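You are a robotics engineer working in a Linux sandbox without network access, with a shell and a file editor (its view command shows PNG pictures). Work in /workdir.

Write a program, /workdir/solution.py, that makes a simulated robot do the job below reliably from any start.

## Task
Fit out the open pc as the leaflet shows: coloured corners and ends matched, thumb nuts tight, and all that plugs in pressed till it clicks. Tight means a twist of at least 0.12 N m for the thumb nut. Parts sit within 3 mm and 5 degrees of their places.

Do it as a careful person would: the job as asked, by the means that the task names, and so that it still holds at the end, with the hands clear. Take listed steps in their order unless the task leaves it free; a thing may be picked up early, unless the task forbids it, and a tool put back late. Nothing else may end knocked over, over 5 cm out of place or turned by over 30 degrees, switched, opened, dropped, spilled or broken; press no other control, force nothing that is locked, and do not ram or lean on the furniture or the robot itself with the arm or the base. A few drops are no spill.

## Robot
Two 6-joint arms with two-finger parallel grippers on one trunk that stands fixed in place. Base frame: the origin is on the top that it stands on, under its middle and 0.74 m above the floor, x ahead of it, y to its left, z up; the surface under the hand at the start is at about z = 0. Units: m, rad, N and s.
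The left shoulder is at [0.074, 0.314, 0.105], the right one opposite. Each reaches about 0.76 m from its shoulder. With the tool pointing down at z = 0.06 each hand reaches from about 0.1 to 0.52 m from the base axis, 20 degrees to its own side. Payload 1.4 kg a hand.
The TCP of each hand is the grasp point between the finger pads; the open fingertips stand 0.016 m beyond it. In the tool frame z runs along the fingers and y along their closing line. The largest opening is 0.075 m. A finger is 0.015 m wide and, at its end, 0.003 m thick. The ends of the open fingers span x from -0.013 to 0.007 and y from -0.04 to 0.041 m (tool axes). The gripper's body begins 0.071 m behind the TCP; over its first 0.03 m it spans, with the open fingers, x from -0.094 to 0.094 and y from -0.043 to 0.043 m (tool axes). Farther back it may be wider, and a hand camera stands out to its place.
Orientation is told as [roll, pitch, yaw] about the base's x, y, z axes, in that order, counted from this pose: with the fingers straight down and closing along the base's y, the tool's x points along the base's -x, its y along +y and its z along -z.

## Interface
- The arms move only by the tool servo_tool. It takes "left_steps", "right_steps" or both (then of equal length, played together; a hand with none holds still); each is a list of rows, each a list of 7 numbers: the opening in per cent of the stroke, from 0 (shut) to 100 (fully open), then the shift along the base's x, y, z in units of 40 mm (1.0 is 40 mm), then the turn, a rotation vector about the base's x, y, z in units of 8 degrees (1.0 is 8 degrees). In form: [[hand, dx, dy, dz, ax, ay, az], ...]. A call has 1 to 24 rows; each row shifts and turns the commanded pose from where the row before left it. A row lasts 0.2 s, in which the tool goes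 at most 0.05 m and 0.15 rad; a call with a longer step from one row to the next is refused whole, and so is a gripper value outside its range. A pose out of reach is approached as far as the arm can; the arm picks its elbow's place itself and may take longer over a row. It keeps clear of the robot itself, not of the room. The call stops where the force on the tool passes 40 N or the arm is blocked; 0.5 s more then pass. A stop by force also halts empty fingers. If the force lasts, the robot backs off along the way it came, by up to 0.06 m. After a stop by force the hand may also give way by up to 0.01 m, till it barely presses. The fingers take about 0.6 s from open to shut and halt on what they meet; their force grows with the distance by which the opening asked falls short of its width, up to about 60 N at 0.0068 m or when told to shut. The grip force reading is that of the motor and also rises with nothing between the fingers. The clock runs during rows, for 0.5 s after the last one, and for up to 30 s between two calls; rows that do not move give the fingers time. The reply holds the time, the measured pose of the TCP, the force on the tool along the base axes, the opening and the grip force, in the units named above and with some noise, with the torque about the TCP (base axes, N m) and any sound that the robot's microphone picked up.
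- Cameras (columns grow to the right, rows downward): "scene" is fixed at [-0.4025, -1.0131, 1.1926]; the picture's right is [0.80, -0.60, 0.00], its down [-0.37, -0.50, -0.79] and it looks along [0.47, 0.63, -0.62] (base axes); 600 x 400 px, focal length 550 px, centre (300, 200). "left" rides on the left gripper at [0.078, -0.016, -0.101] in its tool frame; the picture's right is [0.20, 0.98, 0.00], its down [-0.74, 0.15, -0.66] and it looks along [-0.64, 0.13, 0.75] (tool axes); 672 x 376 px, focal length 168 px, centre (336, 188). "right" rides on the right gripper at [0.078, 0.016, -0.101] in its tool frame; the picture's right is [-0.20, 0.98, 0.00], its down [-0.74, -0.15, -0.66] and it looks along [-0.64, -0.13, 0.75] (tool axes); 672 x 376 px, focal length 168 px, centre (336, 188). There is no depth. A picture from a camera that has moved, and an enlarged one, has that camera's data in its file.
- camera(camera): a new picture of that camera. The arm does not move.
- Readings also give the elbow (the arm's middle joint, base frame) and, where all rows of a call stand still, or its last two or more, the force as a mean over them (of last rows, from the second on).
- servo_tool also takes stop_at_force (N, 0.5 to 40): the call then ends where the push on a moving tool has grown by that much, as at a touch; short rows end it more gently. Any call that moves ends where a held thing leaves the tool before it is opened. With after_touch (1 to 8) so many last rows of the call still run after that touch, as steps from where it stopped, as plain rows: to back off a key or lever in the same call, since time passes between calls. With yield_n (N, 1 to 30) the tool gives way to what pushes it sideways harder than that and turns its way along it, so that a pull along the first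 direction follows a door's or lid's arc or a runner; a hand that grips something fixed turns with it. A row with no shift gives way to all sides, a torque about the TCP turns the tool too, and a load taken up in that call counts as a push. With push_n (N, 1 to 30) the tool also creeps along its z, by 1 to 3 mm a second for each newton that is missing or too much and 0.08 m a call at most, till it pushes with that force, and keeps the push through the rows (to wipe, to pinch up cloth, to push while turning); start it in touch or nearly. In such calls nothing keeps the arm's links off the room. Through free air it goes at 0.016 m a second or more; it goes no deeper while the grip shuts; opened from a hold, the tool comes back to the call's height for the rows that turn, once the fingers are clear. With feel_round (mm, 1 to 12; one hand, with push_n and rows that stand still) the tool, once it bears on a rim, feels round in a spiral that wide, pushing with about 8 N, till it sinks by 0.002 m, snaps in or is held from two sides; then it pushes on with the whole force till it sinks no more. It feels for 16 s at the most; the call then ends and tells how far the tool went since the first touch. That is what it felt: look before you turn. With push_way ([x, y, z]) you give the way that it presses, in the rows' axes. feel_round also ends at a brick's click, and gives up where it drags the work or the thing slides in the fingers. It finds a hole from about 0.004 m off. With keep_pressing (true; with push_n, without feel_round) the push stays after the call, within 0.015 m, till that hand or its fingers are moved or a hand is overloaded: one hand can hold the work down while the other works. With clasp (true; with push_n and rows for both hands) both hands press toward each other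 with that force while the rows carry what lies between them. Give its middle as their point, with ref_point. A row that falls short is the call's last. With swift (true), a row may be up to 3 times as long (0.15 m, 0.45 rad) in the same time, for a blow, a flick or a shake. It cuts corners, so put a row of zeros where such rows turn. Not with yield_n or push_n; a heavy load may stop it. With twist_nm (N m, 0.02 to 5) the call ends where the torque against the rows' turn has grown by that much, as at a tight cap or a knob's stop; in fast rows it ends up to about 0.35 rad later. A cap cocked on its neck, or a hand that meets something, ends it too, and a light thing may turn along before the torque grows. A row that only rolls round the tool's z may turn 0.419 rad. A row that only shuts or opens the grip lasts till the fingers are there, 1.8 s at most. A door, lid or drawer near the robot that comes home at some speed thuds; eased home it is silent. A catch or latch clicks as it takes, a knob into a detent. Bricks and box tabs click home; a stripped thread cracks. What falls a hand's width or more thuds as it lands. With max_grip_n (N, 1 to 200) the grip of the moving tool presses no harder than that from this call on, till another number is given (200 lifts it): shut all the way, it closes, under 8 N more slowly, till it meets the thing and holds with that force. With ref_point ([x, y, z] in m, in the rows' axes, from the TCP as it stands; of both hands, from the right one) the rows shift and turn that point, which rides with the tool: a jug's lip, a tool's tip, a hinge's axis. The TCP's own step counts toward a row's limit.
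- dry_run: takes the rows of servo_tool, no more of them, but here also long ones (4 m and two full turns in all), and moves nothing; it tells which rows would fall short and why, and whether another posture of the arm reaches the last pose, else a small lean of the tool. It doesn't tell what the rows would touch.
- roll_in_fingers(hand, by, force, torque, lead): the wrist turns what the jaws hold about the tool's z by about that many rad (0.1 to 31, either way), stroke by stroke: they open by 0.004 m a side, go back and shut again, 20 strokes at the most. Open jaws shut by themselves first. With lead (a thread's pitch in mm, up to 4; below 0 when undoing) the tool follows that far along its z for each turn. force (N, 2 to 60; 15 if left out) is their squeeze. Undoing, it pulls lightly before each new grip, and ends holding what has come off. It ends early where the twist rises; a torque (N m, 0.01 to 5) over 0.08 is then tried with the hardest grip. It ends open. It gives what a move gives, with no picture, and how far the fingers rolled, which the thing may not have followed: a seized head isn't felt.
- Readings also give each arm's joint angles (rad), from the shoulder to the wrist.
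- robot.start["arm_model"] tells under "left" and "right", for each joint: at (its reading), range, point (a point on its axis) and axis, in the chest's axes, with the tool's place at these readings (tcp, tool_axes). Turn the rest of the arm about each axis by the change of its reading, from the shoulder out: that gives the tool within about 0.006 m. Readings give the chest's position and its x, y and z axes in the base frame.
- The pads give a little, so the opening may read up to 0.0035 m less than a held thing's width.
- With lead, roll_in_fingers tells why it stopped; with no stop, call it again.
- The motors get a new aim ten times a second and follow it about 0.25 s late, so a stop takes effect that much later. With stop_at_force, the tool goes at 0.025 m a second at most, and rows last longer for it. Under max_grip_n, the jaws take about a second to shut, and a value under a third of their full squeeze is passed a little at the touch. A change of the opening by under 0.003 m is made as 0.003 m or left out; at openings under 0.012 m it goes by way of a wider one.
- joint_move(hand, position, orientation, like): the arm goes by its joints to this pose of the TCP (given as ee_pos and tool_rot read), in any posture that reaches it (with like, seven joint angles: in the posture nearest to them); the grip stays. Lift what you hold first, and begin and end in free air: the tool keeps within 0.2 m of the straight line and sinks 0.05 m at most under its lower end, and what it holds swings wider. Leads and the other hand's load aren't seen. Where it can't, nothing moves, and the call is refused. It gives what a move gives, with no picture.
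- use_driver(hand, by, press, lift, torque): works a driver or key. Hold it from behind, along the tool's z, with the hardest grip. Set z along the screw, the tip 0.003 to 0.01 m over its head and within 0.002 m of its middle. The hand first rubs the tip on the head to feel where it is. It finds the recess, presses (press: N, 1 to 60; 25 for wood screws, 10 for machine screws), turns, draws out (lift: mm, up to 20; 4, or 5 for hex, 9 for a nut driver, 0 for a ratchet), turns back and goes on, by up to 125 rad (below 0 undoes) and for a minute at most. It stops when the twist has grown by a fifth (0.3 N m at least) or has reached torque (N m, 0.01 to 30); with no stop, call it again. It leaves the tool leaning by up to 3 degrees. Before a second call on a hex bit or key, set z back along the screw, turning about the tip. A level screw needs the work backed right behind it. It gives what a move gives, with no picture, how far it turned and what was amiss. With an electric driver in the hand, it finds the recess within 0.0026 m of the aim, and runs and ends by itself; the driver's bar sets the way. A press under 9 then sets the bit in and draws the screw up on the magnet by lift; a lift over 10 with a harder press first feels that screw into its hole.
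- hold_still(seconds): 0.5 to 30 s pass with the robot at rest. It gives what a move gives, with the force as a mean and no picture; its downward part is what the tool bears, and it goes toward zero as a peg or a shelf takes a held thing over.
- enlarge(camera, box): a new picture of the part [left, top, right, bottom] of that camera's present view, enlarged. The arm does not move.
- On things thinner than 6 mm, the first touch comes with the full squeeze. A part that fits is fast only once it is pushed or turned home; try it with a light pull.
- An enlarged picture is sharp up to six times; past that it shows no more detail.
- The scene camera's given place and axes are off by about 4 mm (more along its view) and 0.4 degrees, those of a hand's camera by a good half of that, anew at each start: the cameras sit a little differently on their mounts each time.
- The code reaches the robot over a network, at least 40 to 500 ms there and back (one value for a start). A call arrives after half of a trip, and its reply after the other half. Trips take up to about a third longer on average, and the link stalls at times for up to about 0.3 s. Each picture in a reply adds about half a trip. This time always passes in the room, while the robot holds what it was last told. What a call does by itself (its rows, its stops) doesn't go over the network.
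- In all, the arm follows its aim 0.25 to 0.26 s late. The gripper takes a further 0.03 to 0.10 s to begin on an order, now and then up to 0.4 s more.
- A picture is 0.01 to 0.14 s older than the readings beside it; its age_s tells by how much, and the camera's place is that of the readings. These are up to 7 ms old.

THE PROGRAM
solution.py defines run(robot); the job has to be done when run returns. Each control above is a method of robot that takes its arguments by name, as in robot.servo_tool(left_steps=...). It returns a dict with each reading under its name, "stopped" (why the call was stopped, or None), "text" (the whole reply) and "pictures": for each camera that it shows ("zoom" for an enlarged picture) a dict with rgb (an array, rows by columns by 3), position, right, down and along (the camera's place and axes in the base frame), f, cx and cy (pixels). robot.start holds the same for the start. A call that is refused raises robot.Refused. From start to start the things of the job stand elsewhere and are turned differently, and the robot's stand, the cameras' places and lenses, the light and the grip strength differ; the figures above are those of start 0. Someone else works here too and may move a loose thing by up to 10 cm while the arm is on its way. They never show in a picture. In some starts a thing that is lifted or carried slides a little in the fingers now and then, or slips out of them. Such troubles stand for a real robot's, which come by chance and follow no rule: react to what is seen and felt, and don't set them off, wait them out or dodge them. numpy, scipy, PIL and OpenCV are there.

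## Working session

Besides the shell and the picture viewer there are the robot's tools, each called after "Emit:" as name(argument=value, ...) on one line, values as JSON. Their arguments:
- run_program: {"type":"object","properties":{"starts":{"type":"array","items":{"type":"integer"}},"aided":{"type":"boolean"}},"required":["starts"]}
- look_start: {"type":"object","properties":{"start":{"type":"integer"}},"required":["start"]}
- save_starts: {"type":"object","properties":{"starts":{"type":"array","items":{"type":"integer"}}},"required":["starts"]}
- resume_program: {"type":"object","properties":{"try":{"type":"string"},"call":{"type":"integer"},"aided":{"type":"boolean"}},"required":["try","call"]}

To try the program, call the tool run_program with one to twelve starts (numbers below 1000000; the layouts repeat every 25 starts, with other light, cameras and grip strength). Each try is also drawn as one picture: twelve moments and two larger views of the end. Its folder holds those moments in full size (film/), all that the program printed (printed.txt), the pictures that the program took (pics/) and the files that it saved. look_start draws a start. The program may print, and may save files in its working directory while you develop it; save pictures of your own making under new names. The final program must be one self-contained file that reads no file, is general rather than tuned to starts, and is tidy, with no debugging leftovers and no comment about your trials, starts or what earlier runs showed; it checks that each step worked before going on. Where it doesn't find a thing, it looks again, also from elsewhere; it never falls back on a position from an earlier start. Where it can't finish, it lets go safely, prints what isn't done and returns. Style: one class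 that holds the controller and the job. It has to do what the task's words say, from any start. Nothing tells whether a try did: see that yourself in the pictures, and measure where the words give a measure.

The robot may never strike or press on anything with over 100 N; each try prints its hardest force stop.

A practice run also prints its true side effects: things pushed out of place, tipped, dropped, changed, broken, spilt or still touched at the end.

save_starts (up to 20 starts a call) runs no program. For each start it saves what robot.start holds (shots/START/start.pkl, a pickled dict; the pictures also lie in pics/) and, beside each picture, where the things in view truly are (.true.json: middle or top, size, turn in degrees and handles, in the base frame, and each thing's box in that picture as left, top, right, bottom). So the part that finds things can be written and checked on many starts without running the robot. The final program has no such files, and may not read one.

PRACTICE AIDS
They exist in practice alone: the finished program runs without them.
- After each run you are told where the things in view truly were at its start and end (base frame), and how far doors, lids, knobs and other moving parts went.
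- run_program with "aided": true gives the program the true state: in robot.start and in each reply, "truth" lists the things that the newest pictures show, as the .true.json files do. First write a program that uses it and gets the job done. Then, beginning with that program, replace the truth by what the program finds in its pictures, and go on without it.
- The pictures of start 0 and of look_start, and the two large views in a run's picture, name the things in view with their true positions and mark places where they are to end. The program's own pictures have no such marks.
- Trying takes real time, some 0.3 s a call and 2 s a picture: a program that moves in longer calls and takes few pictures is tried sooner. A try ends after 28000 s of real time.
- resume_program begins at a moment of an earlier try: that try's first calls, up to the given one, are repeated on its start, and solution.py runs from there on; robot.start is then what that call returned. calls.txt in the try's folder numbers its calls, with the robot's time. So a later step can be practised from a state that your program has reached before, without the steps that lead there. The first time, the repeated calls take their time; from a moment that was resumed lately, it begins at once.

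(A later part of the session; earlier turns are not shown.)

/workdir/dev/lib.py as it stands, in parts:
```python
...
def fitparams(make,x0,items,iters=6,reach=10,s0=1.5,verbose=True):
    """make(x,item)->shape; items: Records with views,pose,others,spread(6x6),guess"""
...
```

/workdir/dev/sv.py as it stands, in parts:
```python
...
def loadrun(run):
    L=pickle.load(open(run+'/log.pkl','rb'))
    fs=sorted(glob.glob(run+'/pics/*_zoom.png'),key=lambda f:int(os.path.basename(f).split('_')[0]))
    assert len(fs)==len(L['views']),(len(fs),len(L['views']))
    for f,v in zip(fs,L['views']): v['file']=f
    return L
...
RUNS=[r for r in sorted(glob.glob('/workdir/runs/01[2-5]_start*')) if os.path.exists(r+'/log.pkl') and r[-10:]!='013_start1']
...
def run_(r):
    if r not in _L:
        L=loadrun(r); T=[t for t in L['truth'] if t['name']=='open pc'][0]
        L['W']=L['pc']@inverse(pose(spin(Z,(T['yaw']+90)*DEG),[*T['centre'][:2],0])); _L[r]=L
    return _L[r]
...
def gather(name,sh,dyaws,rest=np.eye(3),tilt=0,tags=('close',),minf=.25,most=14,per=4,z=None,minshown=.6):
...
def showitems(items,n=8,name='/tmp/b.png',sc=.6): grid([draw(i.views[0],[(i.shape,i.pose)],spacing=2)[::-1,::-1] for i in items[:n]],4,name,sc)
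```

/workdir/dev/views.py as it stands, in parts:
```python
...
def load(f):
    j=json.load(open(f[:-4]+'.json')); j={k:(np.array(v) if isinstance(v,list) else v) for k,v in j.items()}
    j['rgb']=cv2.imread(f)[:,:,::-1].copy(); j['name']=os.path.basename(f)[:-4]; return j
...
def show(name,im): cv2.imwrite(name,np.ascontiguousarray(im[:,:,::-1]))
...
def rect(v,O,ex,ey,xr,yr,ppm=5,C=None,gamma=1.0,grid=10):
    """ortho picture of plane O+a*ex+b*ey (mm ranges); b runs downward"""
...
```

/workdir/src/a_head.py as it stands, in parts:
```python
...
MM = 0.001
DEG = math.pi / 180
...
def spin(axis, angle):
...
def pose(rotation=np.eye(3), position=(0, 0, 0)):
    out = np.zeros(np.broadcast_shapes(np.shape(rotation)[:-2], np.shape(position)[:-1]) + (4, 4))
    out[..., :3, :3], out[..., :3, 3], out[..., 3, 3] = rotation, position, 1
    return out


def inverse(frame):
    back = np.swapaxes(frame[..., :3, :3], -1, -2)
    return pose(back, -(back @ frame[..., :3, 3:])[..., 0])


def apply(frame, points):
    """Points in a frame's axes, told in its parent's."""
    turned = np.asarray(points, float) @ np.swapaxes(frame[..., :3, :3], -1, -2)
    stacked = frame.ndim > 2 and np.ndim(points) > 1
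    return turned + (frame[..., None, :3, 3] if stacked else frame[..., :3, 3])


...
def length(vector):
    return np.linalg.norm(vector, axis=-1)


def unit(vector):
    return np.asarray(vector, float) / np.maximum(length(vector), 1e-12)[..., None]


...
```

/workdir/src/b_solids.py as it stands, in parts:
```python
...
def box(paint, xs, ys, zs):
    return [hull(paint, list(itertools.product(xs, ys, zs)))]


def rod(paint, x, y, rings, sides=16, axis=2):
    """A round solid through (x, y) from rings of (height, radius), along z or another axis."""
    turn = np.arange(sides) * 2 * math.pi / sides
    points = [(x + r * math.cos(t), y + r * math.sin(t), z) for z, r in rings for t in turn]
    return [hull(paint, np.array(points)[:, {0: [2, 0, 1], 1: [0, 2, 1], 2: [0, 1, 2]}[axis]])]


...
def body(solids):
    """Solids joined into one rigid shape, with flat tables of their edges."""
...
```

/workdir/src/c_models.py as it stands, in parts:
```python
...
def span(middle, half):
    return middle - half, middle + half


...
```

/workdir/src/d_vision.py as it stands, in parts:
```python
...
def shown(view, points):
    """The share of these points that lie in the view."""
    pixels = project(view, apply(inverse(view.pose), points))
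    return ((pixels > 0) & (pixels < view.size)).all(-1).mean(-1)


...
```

View /tmp/b.png

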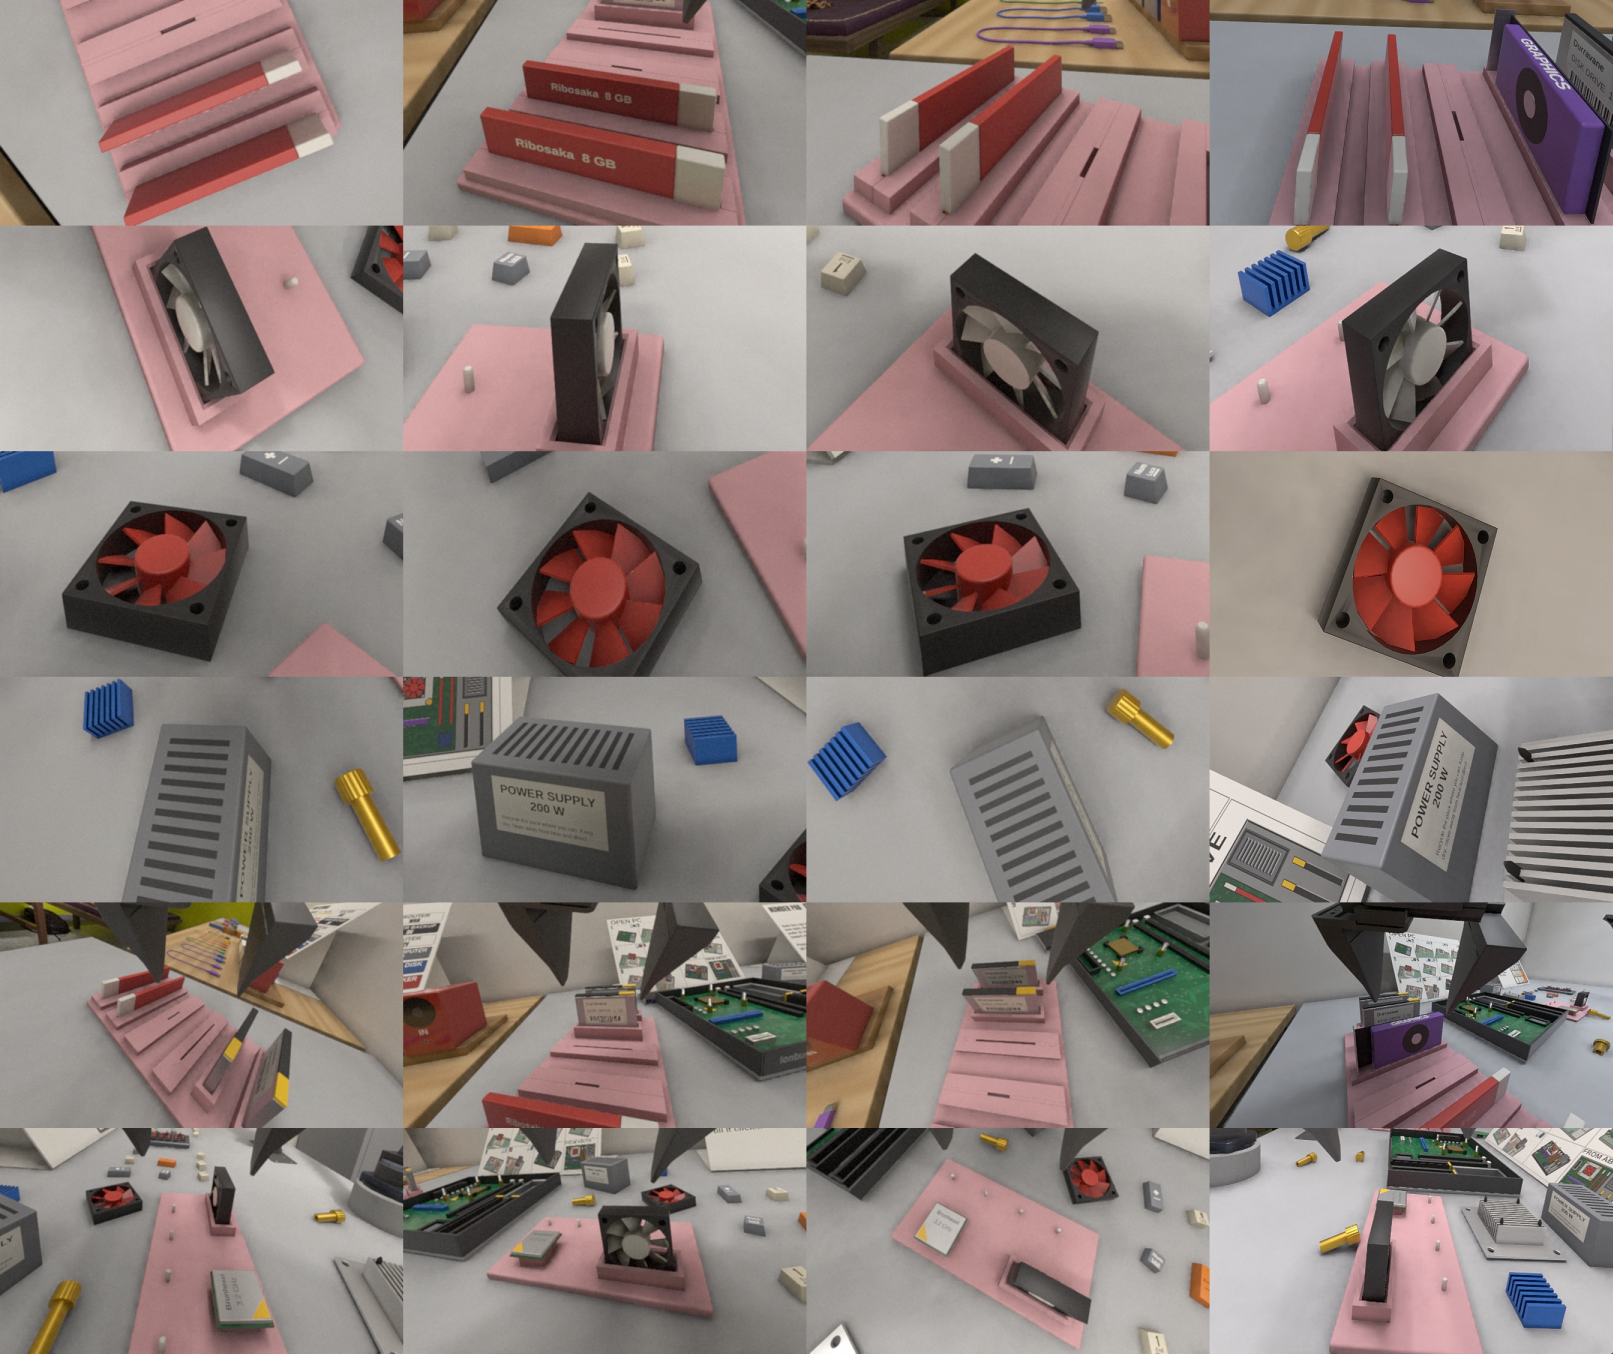

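```bash
cd /workdir && cat > /tmp/t5.py <<'EOF'
exec(open('/workdir/dev/sv.py').read())
for r in RUNS:
    L=loadrun(r); print(r[-8:],L['pc'][:2,3]*1e3,[(t['centre'],t['yaw']) for t in L['truth'] if t['name'] in('open pc','number pad')],sum('key' not in t['name'] for t in L['truth']))
EOF
python3 /tmp/t5.py; ls runs/013_start0/pics | head -30 | tr '\n' ' '
```

```text
_start14 [354.08 385.03] [([0.368, 0.37, 0.02], -90.0), ([0.366, -0.29, 0.008], -90.0)] 20
3_start0 [362.25 124.37] [([0.368, 0.12, 0.02], -90.0)] 19
_start12 [365.04 169.78] [([0.368, 0.17, 0.02], -90.0)] 19
_start18 [350.15 284.61] [] 16
3_start3 [367.2  165.54] [] 16
3_start8 [366.11 -31.28] [] 16
000_left.json 000_left.png 000_right.json 000_right.png 000_scene.json 000_scene.png 005_left.json 005_left.png 010_right.json 010_right.png 012_zoom.json 012_zoom.png 013_zoom.json 013_zoom.png 016_zoom.json 016_zoom.png 017_zoom.json 017_zoom.png 019_zoom.json 019_zoom.png 020_zoom.json 020_zoom.png 024_zoom.json 024_zoom.png 025_zoom.json 025_zoom.png 028_zoom.json 028_zoom.png 029_zoom.json 029_zoom.png 
```

```bash
cd /workdir && python3 - <<'EOF'
s=open('dev/sv.py').read()
s=s.replace("T=[t for t in L['truth'] if t['name']=='open pc'][0]","T=([t for t in L['truth'] if t['name']=='open pc']+[dict(yaw=-90,centre=[.368,round((L['pc'][1,3]-.368*L['pc'][1,0]-.02)/.05)*.05+.02])])[0]")
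open('dev/sv.py','w').write(s)
EOF
python3 dev/pf2.py memory drive fan supply casefan
```

```text
memory module 15 [0.86, 0.66, 0.66, 0.65, 0.59, 0.58, 0.58, 0.5, 0.45, 0.44, 0.43, 0.41, 0.41, 0.4]
found 0.60 L=66.2, w=44.6, t=3.3, z0=6.5, z1=35.9
disk drive 15 [0.72, 0.68, 0.64, 0.63, 0.62, 0.6, 0.59, 0.58, 0.57, 0.56, 0.53, 0.52, 0.51, 0.49]
found 0.68 L=50.3, t=4.5, z0=71.3, w=26.4, z1=74.3, t2=4.6, z0b=71.3, z1b=74.3
red cooler fan 7 [0.83, 0.82, 0.82, 0.78, 0.77, 0.73, 0.7]
found 0.84 a=28.0, h=14.7, r=26.0, hub=10.9, c=22.6, hr=2.5
power supply 9 [0.69, 0.68, 0.68, 0.66, 0.65, 0.63, 0.6, 0.53, 0.53]
found 0.77 a=38.7, b=24.9, h=54.5, d=6.7, w=1.5, l=17.1, lx=33.8, z0=17.9, z1=39.8
white case fan 13 [0.84, 0.81, 0.64, 0.61, 0.6, 0.58, 0.57, 0.57, 0.57, 0.56, 0.54, 0.54, 0.5]
found 0.60 a=28.1, b=7.4, h=55.2, r=25.5, hub=11.2
```

View /tmp/b.png

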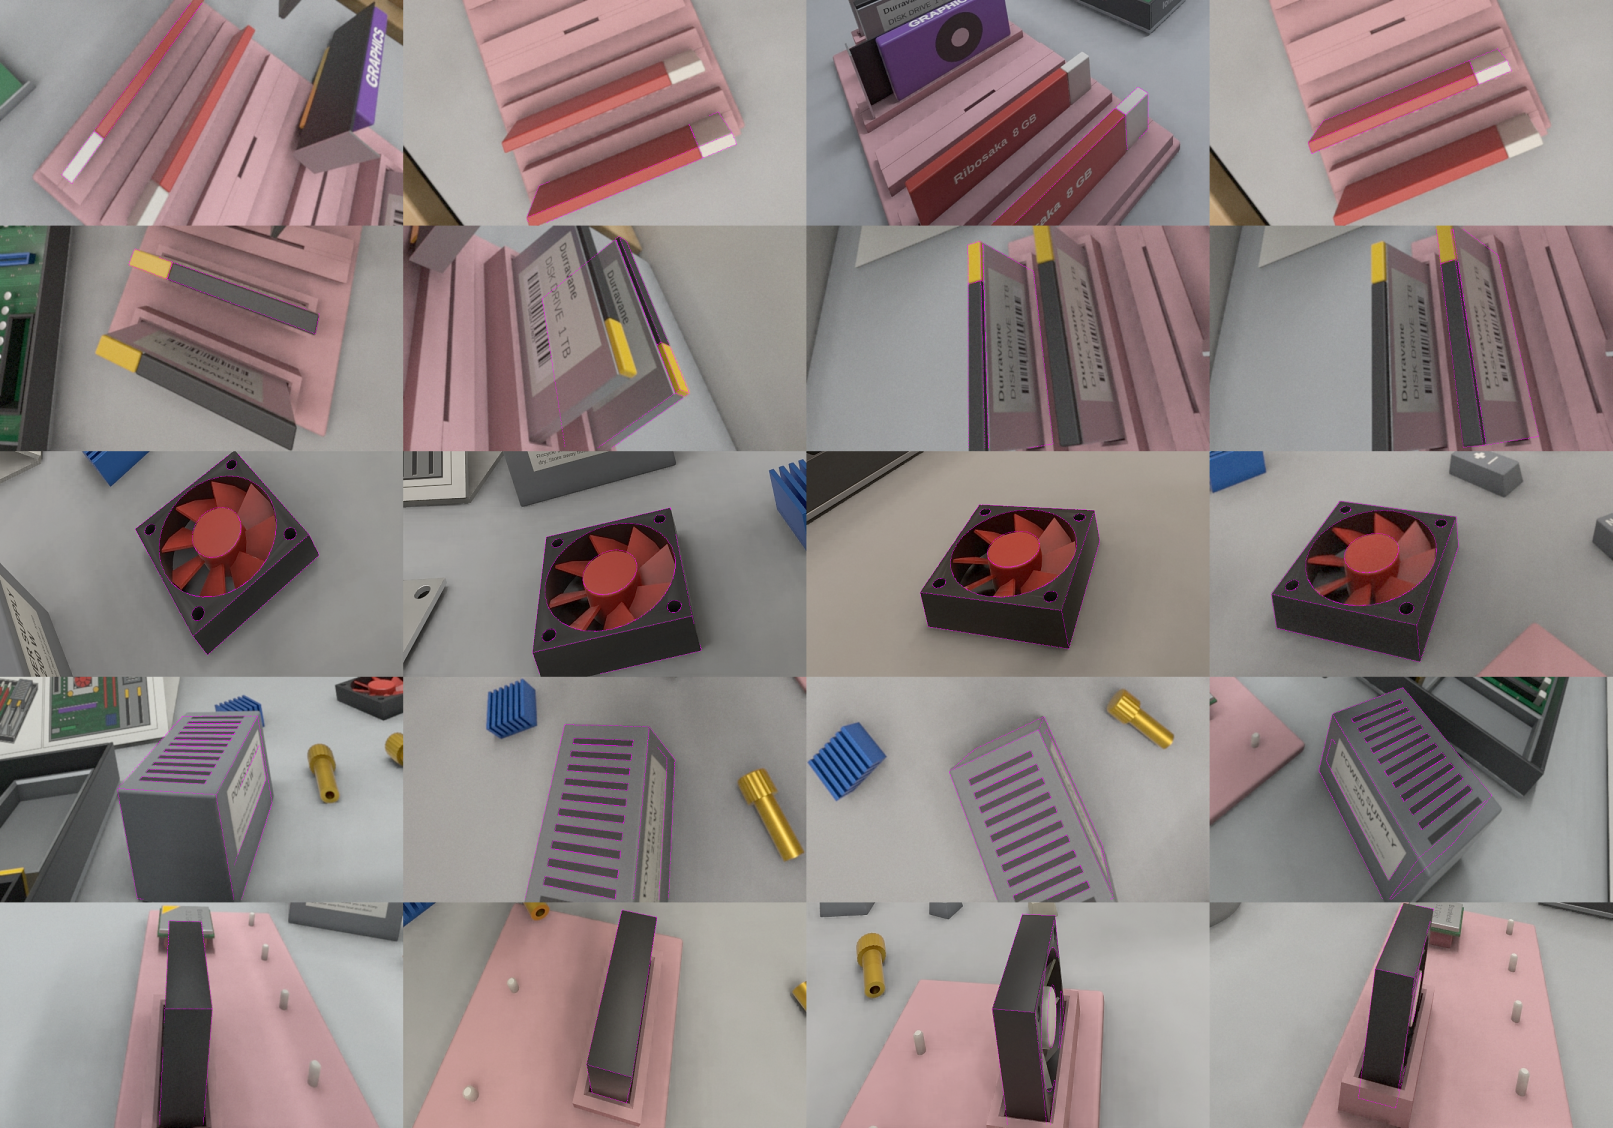

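```bash
cd /workdir && cat > /tmp/t6.py <<'EOF'
exec(open('/workdir/dev/sv.py').read())
def best(L,M,ext,n=1):
    pts=apply(M,np.array([[i*ext[0],j*ext[1],0] for i in(-1,0,1) for j in (-1,0,1)])*MM); o=[]
    for d in L['views']:
        j=json.load(open(d['file'][:-4]+'.json')); v0=Record(f=j['f'],centre=np.array([j['cx'],j['cy']]),size=np.array([672,376]),pose=d['pose'])
        s=d['pose'][:3,3]-M[:3,3]; o.append((shown(v0,pts)**2*abs(unit(s)@M[:3,2])*min(j['f']/length(s),1500),d))
    return [d for _,d in sorted(o,key=lambda a:-a[0])[:n]]
def R(d,M,xr,yr,ppm): return VW.rect(VW.load(d['file']),M[:3,3],M[:3,0],-M[:3,1],xr,yr,ppm,d['pose'],.7,20)
L=run_('/workdir/runs/012_start14'); T={t['name']:t for t in L['truth']}
t=T['slotted foam holder']; M=L['W']@pose(spin(Z,(t['yaw']+90)*DEG),[*t['centre'][:2],.018])
a=[R(d,M,(-150,150),(-100,100),2.6) for d in best(L,M,(135,80),2)]
t=T['pegged foam holder']; M=L['W']@pose(spin(Z,(t['yaw'])*DEG),[*t['centre'][:2],.008])
a+=[R(d,M,(-150,150),(-70,70),2.6) for d in best(L,M,(100,50),2)]
VW.show('/tmp/b.png',np.vstack([np.hstack(a[:2]),np.hstack(a[2:])]))
for n in ('processor','white case fan'): print(apply(inverse(M),apply(L['W'],T[n]['centre']))*1e3)
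EOF
python3 /tmp/t6.py
```

```text
[-56.38 -21.02  15.  ]
[ 49.56 -25.87  28.  ]
```

View /tmp/b.png

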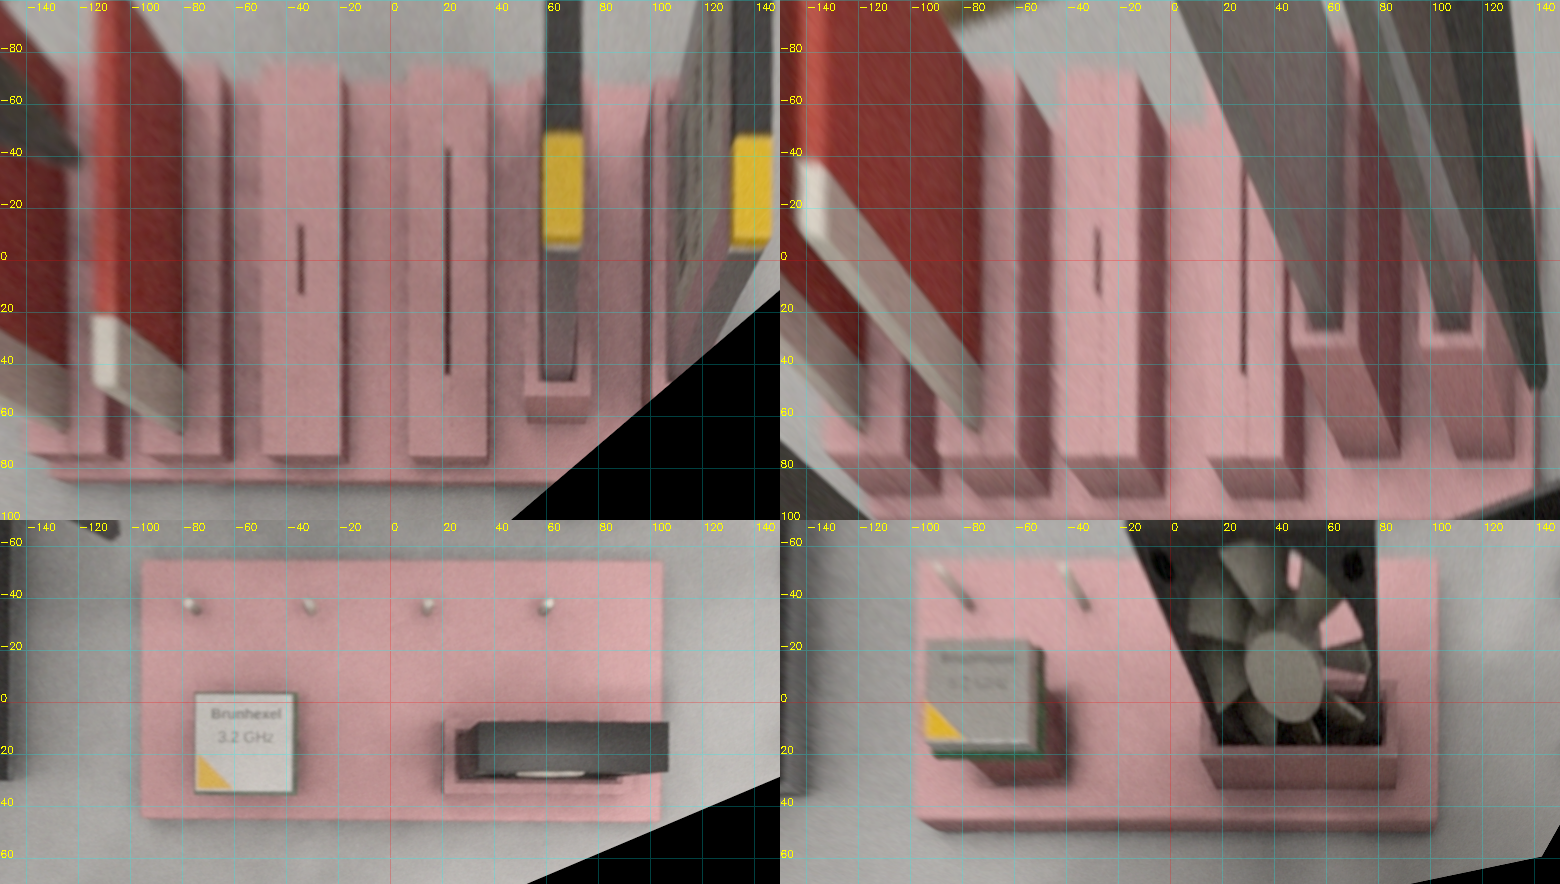

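```bash
cd /workdir && cat > dev/pf3.py <<'EOF'
exec(open('/workdir/dev/sv.py').read())
def foam(p,_=None):
    s=box("pink",(-135,135),(-80,80),(0,p.b))
    for x in (p.x0,p.x1,p.x2,p.x3): s+=box("pink",span(x,p.w),(-p.l,p.l),(p.b,p.h))
    for x in (p.x4,p.x5): s+=box("pink",span(x,p.w2),(-p.l2,p.l2),(p.b,p.h2))
    return body(s)
def mat(p,_=None):
    s=box("pink",(-100,100),(-50,50),(0,p.b))+box("pink",span(p.px,p.pa),span(p.py,p.pa),(p.b,20))+box("pink",span(p.fx,p.fa),span(p.fy,p.fb),(p.b,p.fh))
    for k in range(4): s+=rod("white",p.x0+k*p.dx,p.y0,[(p.b,p.r),(p.ph,p.r)],8)
    return body(s)
def supply(p,_=None):
    s=box("slate",(-p.a,p.a),(-p.b,p.b),(0,p.h))
    for k in range(11): s+=box("black",span((k-5)*p.d,p.w),(-p.l,p.l),(p.h,p.h+.1))
    s+=box("white",(-p.lx,p.lx),(-p.b-.1,p.b+.1),(p.z0,p.z1))
    return body(s)
def graphics(p,_=None):
    return body(box("black",(-.8,.8),(p.y0,p.y1),(p.z0,p.z1))+box("purple",(p.cx,-.8),(p.c0,p.c1),(p.cz0,p.cz1))
      +box("metal",(p.bx0,p.bx1),(p.y1,p.y2),(p.bz0,p.bz1))+box("yellow",(-.8,.8),(-p.t,p.t),(0,p.z0))
      +rod("black",p.fy,p.fz,[(p.cx-.1,p.fr),(p.cx,p.fr)],24,0)+rod("metal",p.fy,p.fz,[(p.cx-.2,p.hr),(p.cx-.1,p.hr)],16,0))
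def network(p,_=None):
    return body(box("green",(-.8,.8),(p.y0,p.y1),(p.z0,p.z1))+box("green",(p.cx,-.8),(p.c0,p.c1),(p.cz0,p.cz1))
      +box("metal",(p.bx0,p.bx1),(p.y1,p.y2),(p.bz0,p.bz1))+box("yellow",(-.8,.8),(-p.t,p.t),(0,p.z0))+box("metal",(p.px,-.8),(p.p0,p.y1),(p.pz0,p.pz1)))
FLAT=spin(Y,-90*DEG)
def cards(name,mk,x0):
    sh=mk(Record(**x0)); tags=('close','survey','near','first','calib')
    a=gather(name,sh,(90,),tags=tags,minshown=.8,per=12,most=8)
    b=gather(name,sh,(90,),FLAT,90,tags=tags,minshown=.8,per=10,most=12,z=.008 if name[0]=='g' else .006)
    fitparams(mk,x0,a+b,iters=8); return a[:4]+b[:4]
al=[]
if 'c' in sys.argv[1]:
  al+=cards('graphics card',graphics,dict(y0=-65,y1=67,y2=68,z0=7,z1=62,cx=-14,c0=-63,c1=45,cz0=9,cz1=61,bx0=-16,bx1=2,bz0=8,bz1=65,t=43,fy=-7,fz=35,fr=20,hr=7))
  al+=cards('network card',network,dict(y0=-33,y1=42,y2=43,z0=7,z1=52,cx=-11,c0=-29,c1=15,cz0=10,cz1=50,bx0=-16,bx1=2,bz0=8,bz1=57,t=13,px=-14,p0=22,pz0=10,pz1=26))
if 'h' in sys.argv[1]:
  for name,mk,x0,dy in (('slotted foam holder',foam,dict(b=8,h=18,h2=28,w=15,l=75,w2=10,l2=56,x0=-118,x1=-74,x2=-30,x3=26,x4=70,x5=116),90),
    ('pegged foam holder',mat,dict(b=8,px=-56,py=-21,pa=13,fx=50,fy=-26,fa=34,fb=13,fh=20,x0=-75,dx=45,y0=32,r=2.2,ph=20),0),
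    ('power supply',supply,dict(a=42.5,b=25,h=55,d=6.7,w=1.5,l=17,lx=34,z0=18,z1=40),90)):
    it=gather(name,mk(Record(**x0)),(dy,),tags=('close','survey') if 'foam' in name else ('close',),minf=.15,per=6); fitparams(mk,x0,it,iters=7); al+=it[:4]
showitems(al,28,sc=.55)
EOF
python3 dev/pf3.py ch
```

```text
graphics card 12 [0.82, 0.64, 0.59, 0.49, 0.42, 0.42, 0.41, 0.4]
graphics card 19 [0.74, 0.74, 0.68, 0.67, 0.62, 0.62, 0.61, 0.49, 0.43, 0.4, 0.37, 0.36]
found 0.61 y0=-65.5(±0.4), y1=66.9(±0.6), y2=67.0(±0.7), z0=6.6, z1=60.4(±0.3), cx=-13.3, c0=-61.5(±0.5), c1=47.6(±0.6), cz0=7.6(±0.6), cz1=60.0(±0.3), bx0=-15.0(±0.6), bx1=2.5(±0.9), bz0=7.8(±1.3), bz1=65.0(±0.5), t=42.8(±0.5), fy=-11.2(±0.5), fz=33.1(±0.5), fr=22.1, hr=8.1(±0.4)
network card 11 [0.64, 0.61, 0.39, 0.38, 0.38, 0.34, 0.33, 0.32]
network card 28 [0.85, 0.73, 0.72, 0.72, 0.72, 0.71, 0.68, 0.66, 0.65, 0.65, 0.63, 0.63]
found 0.58 y0=-34.2, y1=39.9, y2=41.4, z0=6.7, z1=52.5, cx=-9.1, c0=-27.5(±0.5), c1=14.3(±0.4), cz0=9.7(±0.5), cz1=51.6, bx0=-14.9(±0.3), bx1=3.6(±0.3), bz0=6.6(±0.5), bz1=56.3(±0.4), t=12.3, px=-12.7(±0.4), p0=18.6(±0.4), pz0=7.1(±0.5), pz1=26.4(±0.5)
slotted foam holder 16 [0.56, 0.53, 0.48, 0.47, 0.47, 0.45, 0.43, 0.42, 0.42, 0.36, 0.34, 0.34, 0.33, 0.31]
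found 0.46 b=7.8, h=16.5, h2=27.7(±0.3), w=14.3, l=74.3, w2=11.6, l2=57.2, x0=-118.1, x1=-73.9, x2=-28.0, x3=28.2, x4=70.7(±0.3), x5=117.5(±0.4)
pegged foam holder 15 [0.64, 0.54, 0.54, 0.53, 0.52, 0.52, 0.52, 0.51, 0.51, 0.5, 0.49, 0.49, 0.47, 0.41]
found 0.58 b=6.8, px=-55.1, py=-20.7, pa=18.2, fx=50.3, fy=-26.0, fa=33.9, fb=13.4, fh=19.1, x0=-77.8(±0.3), dx=44.0, y0=30.4, r=1.9, ph=17.7(±0.4)
power supply 9 [0.87, 0.82, 0.81, 0.81, 0.79, 0.79, 0.77, 0.77, 0.73]
found 0.81 a=42.5, b=24.9, h=54.6, d=6.7, w=1.5, l=17.1, lx=30.4, z0=17.9, z1=39.9
```

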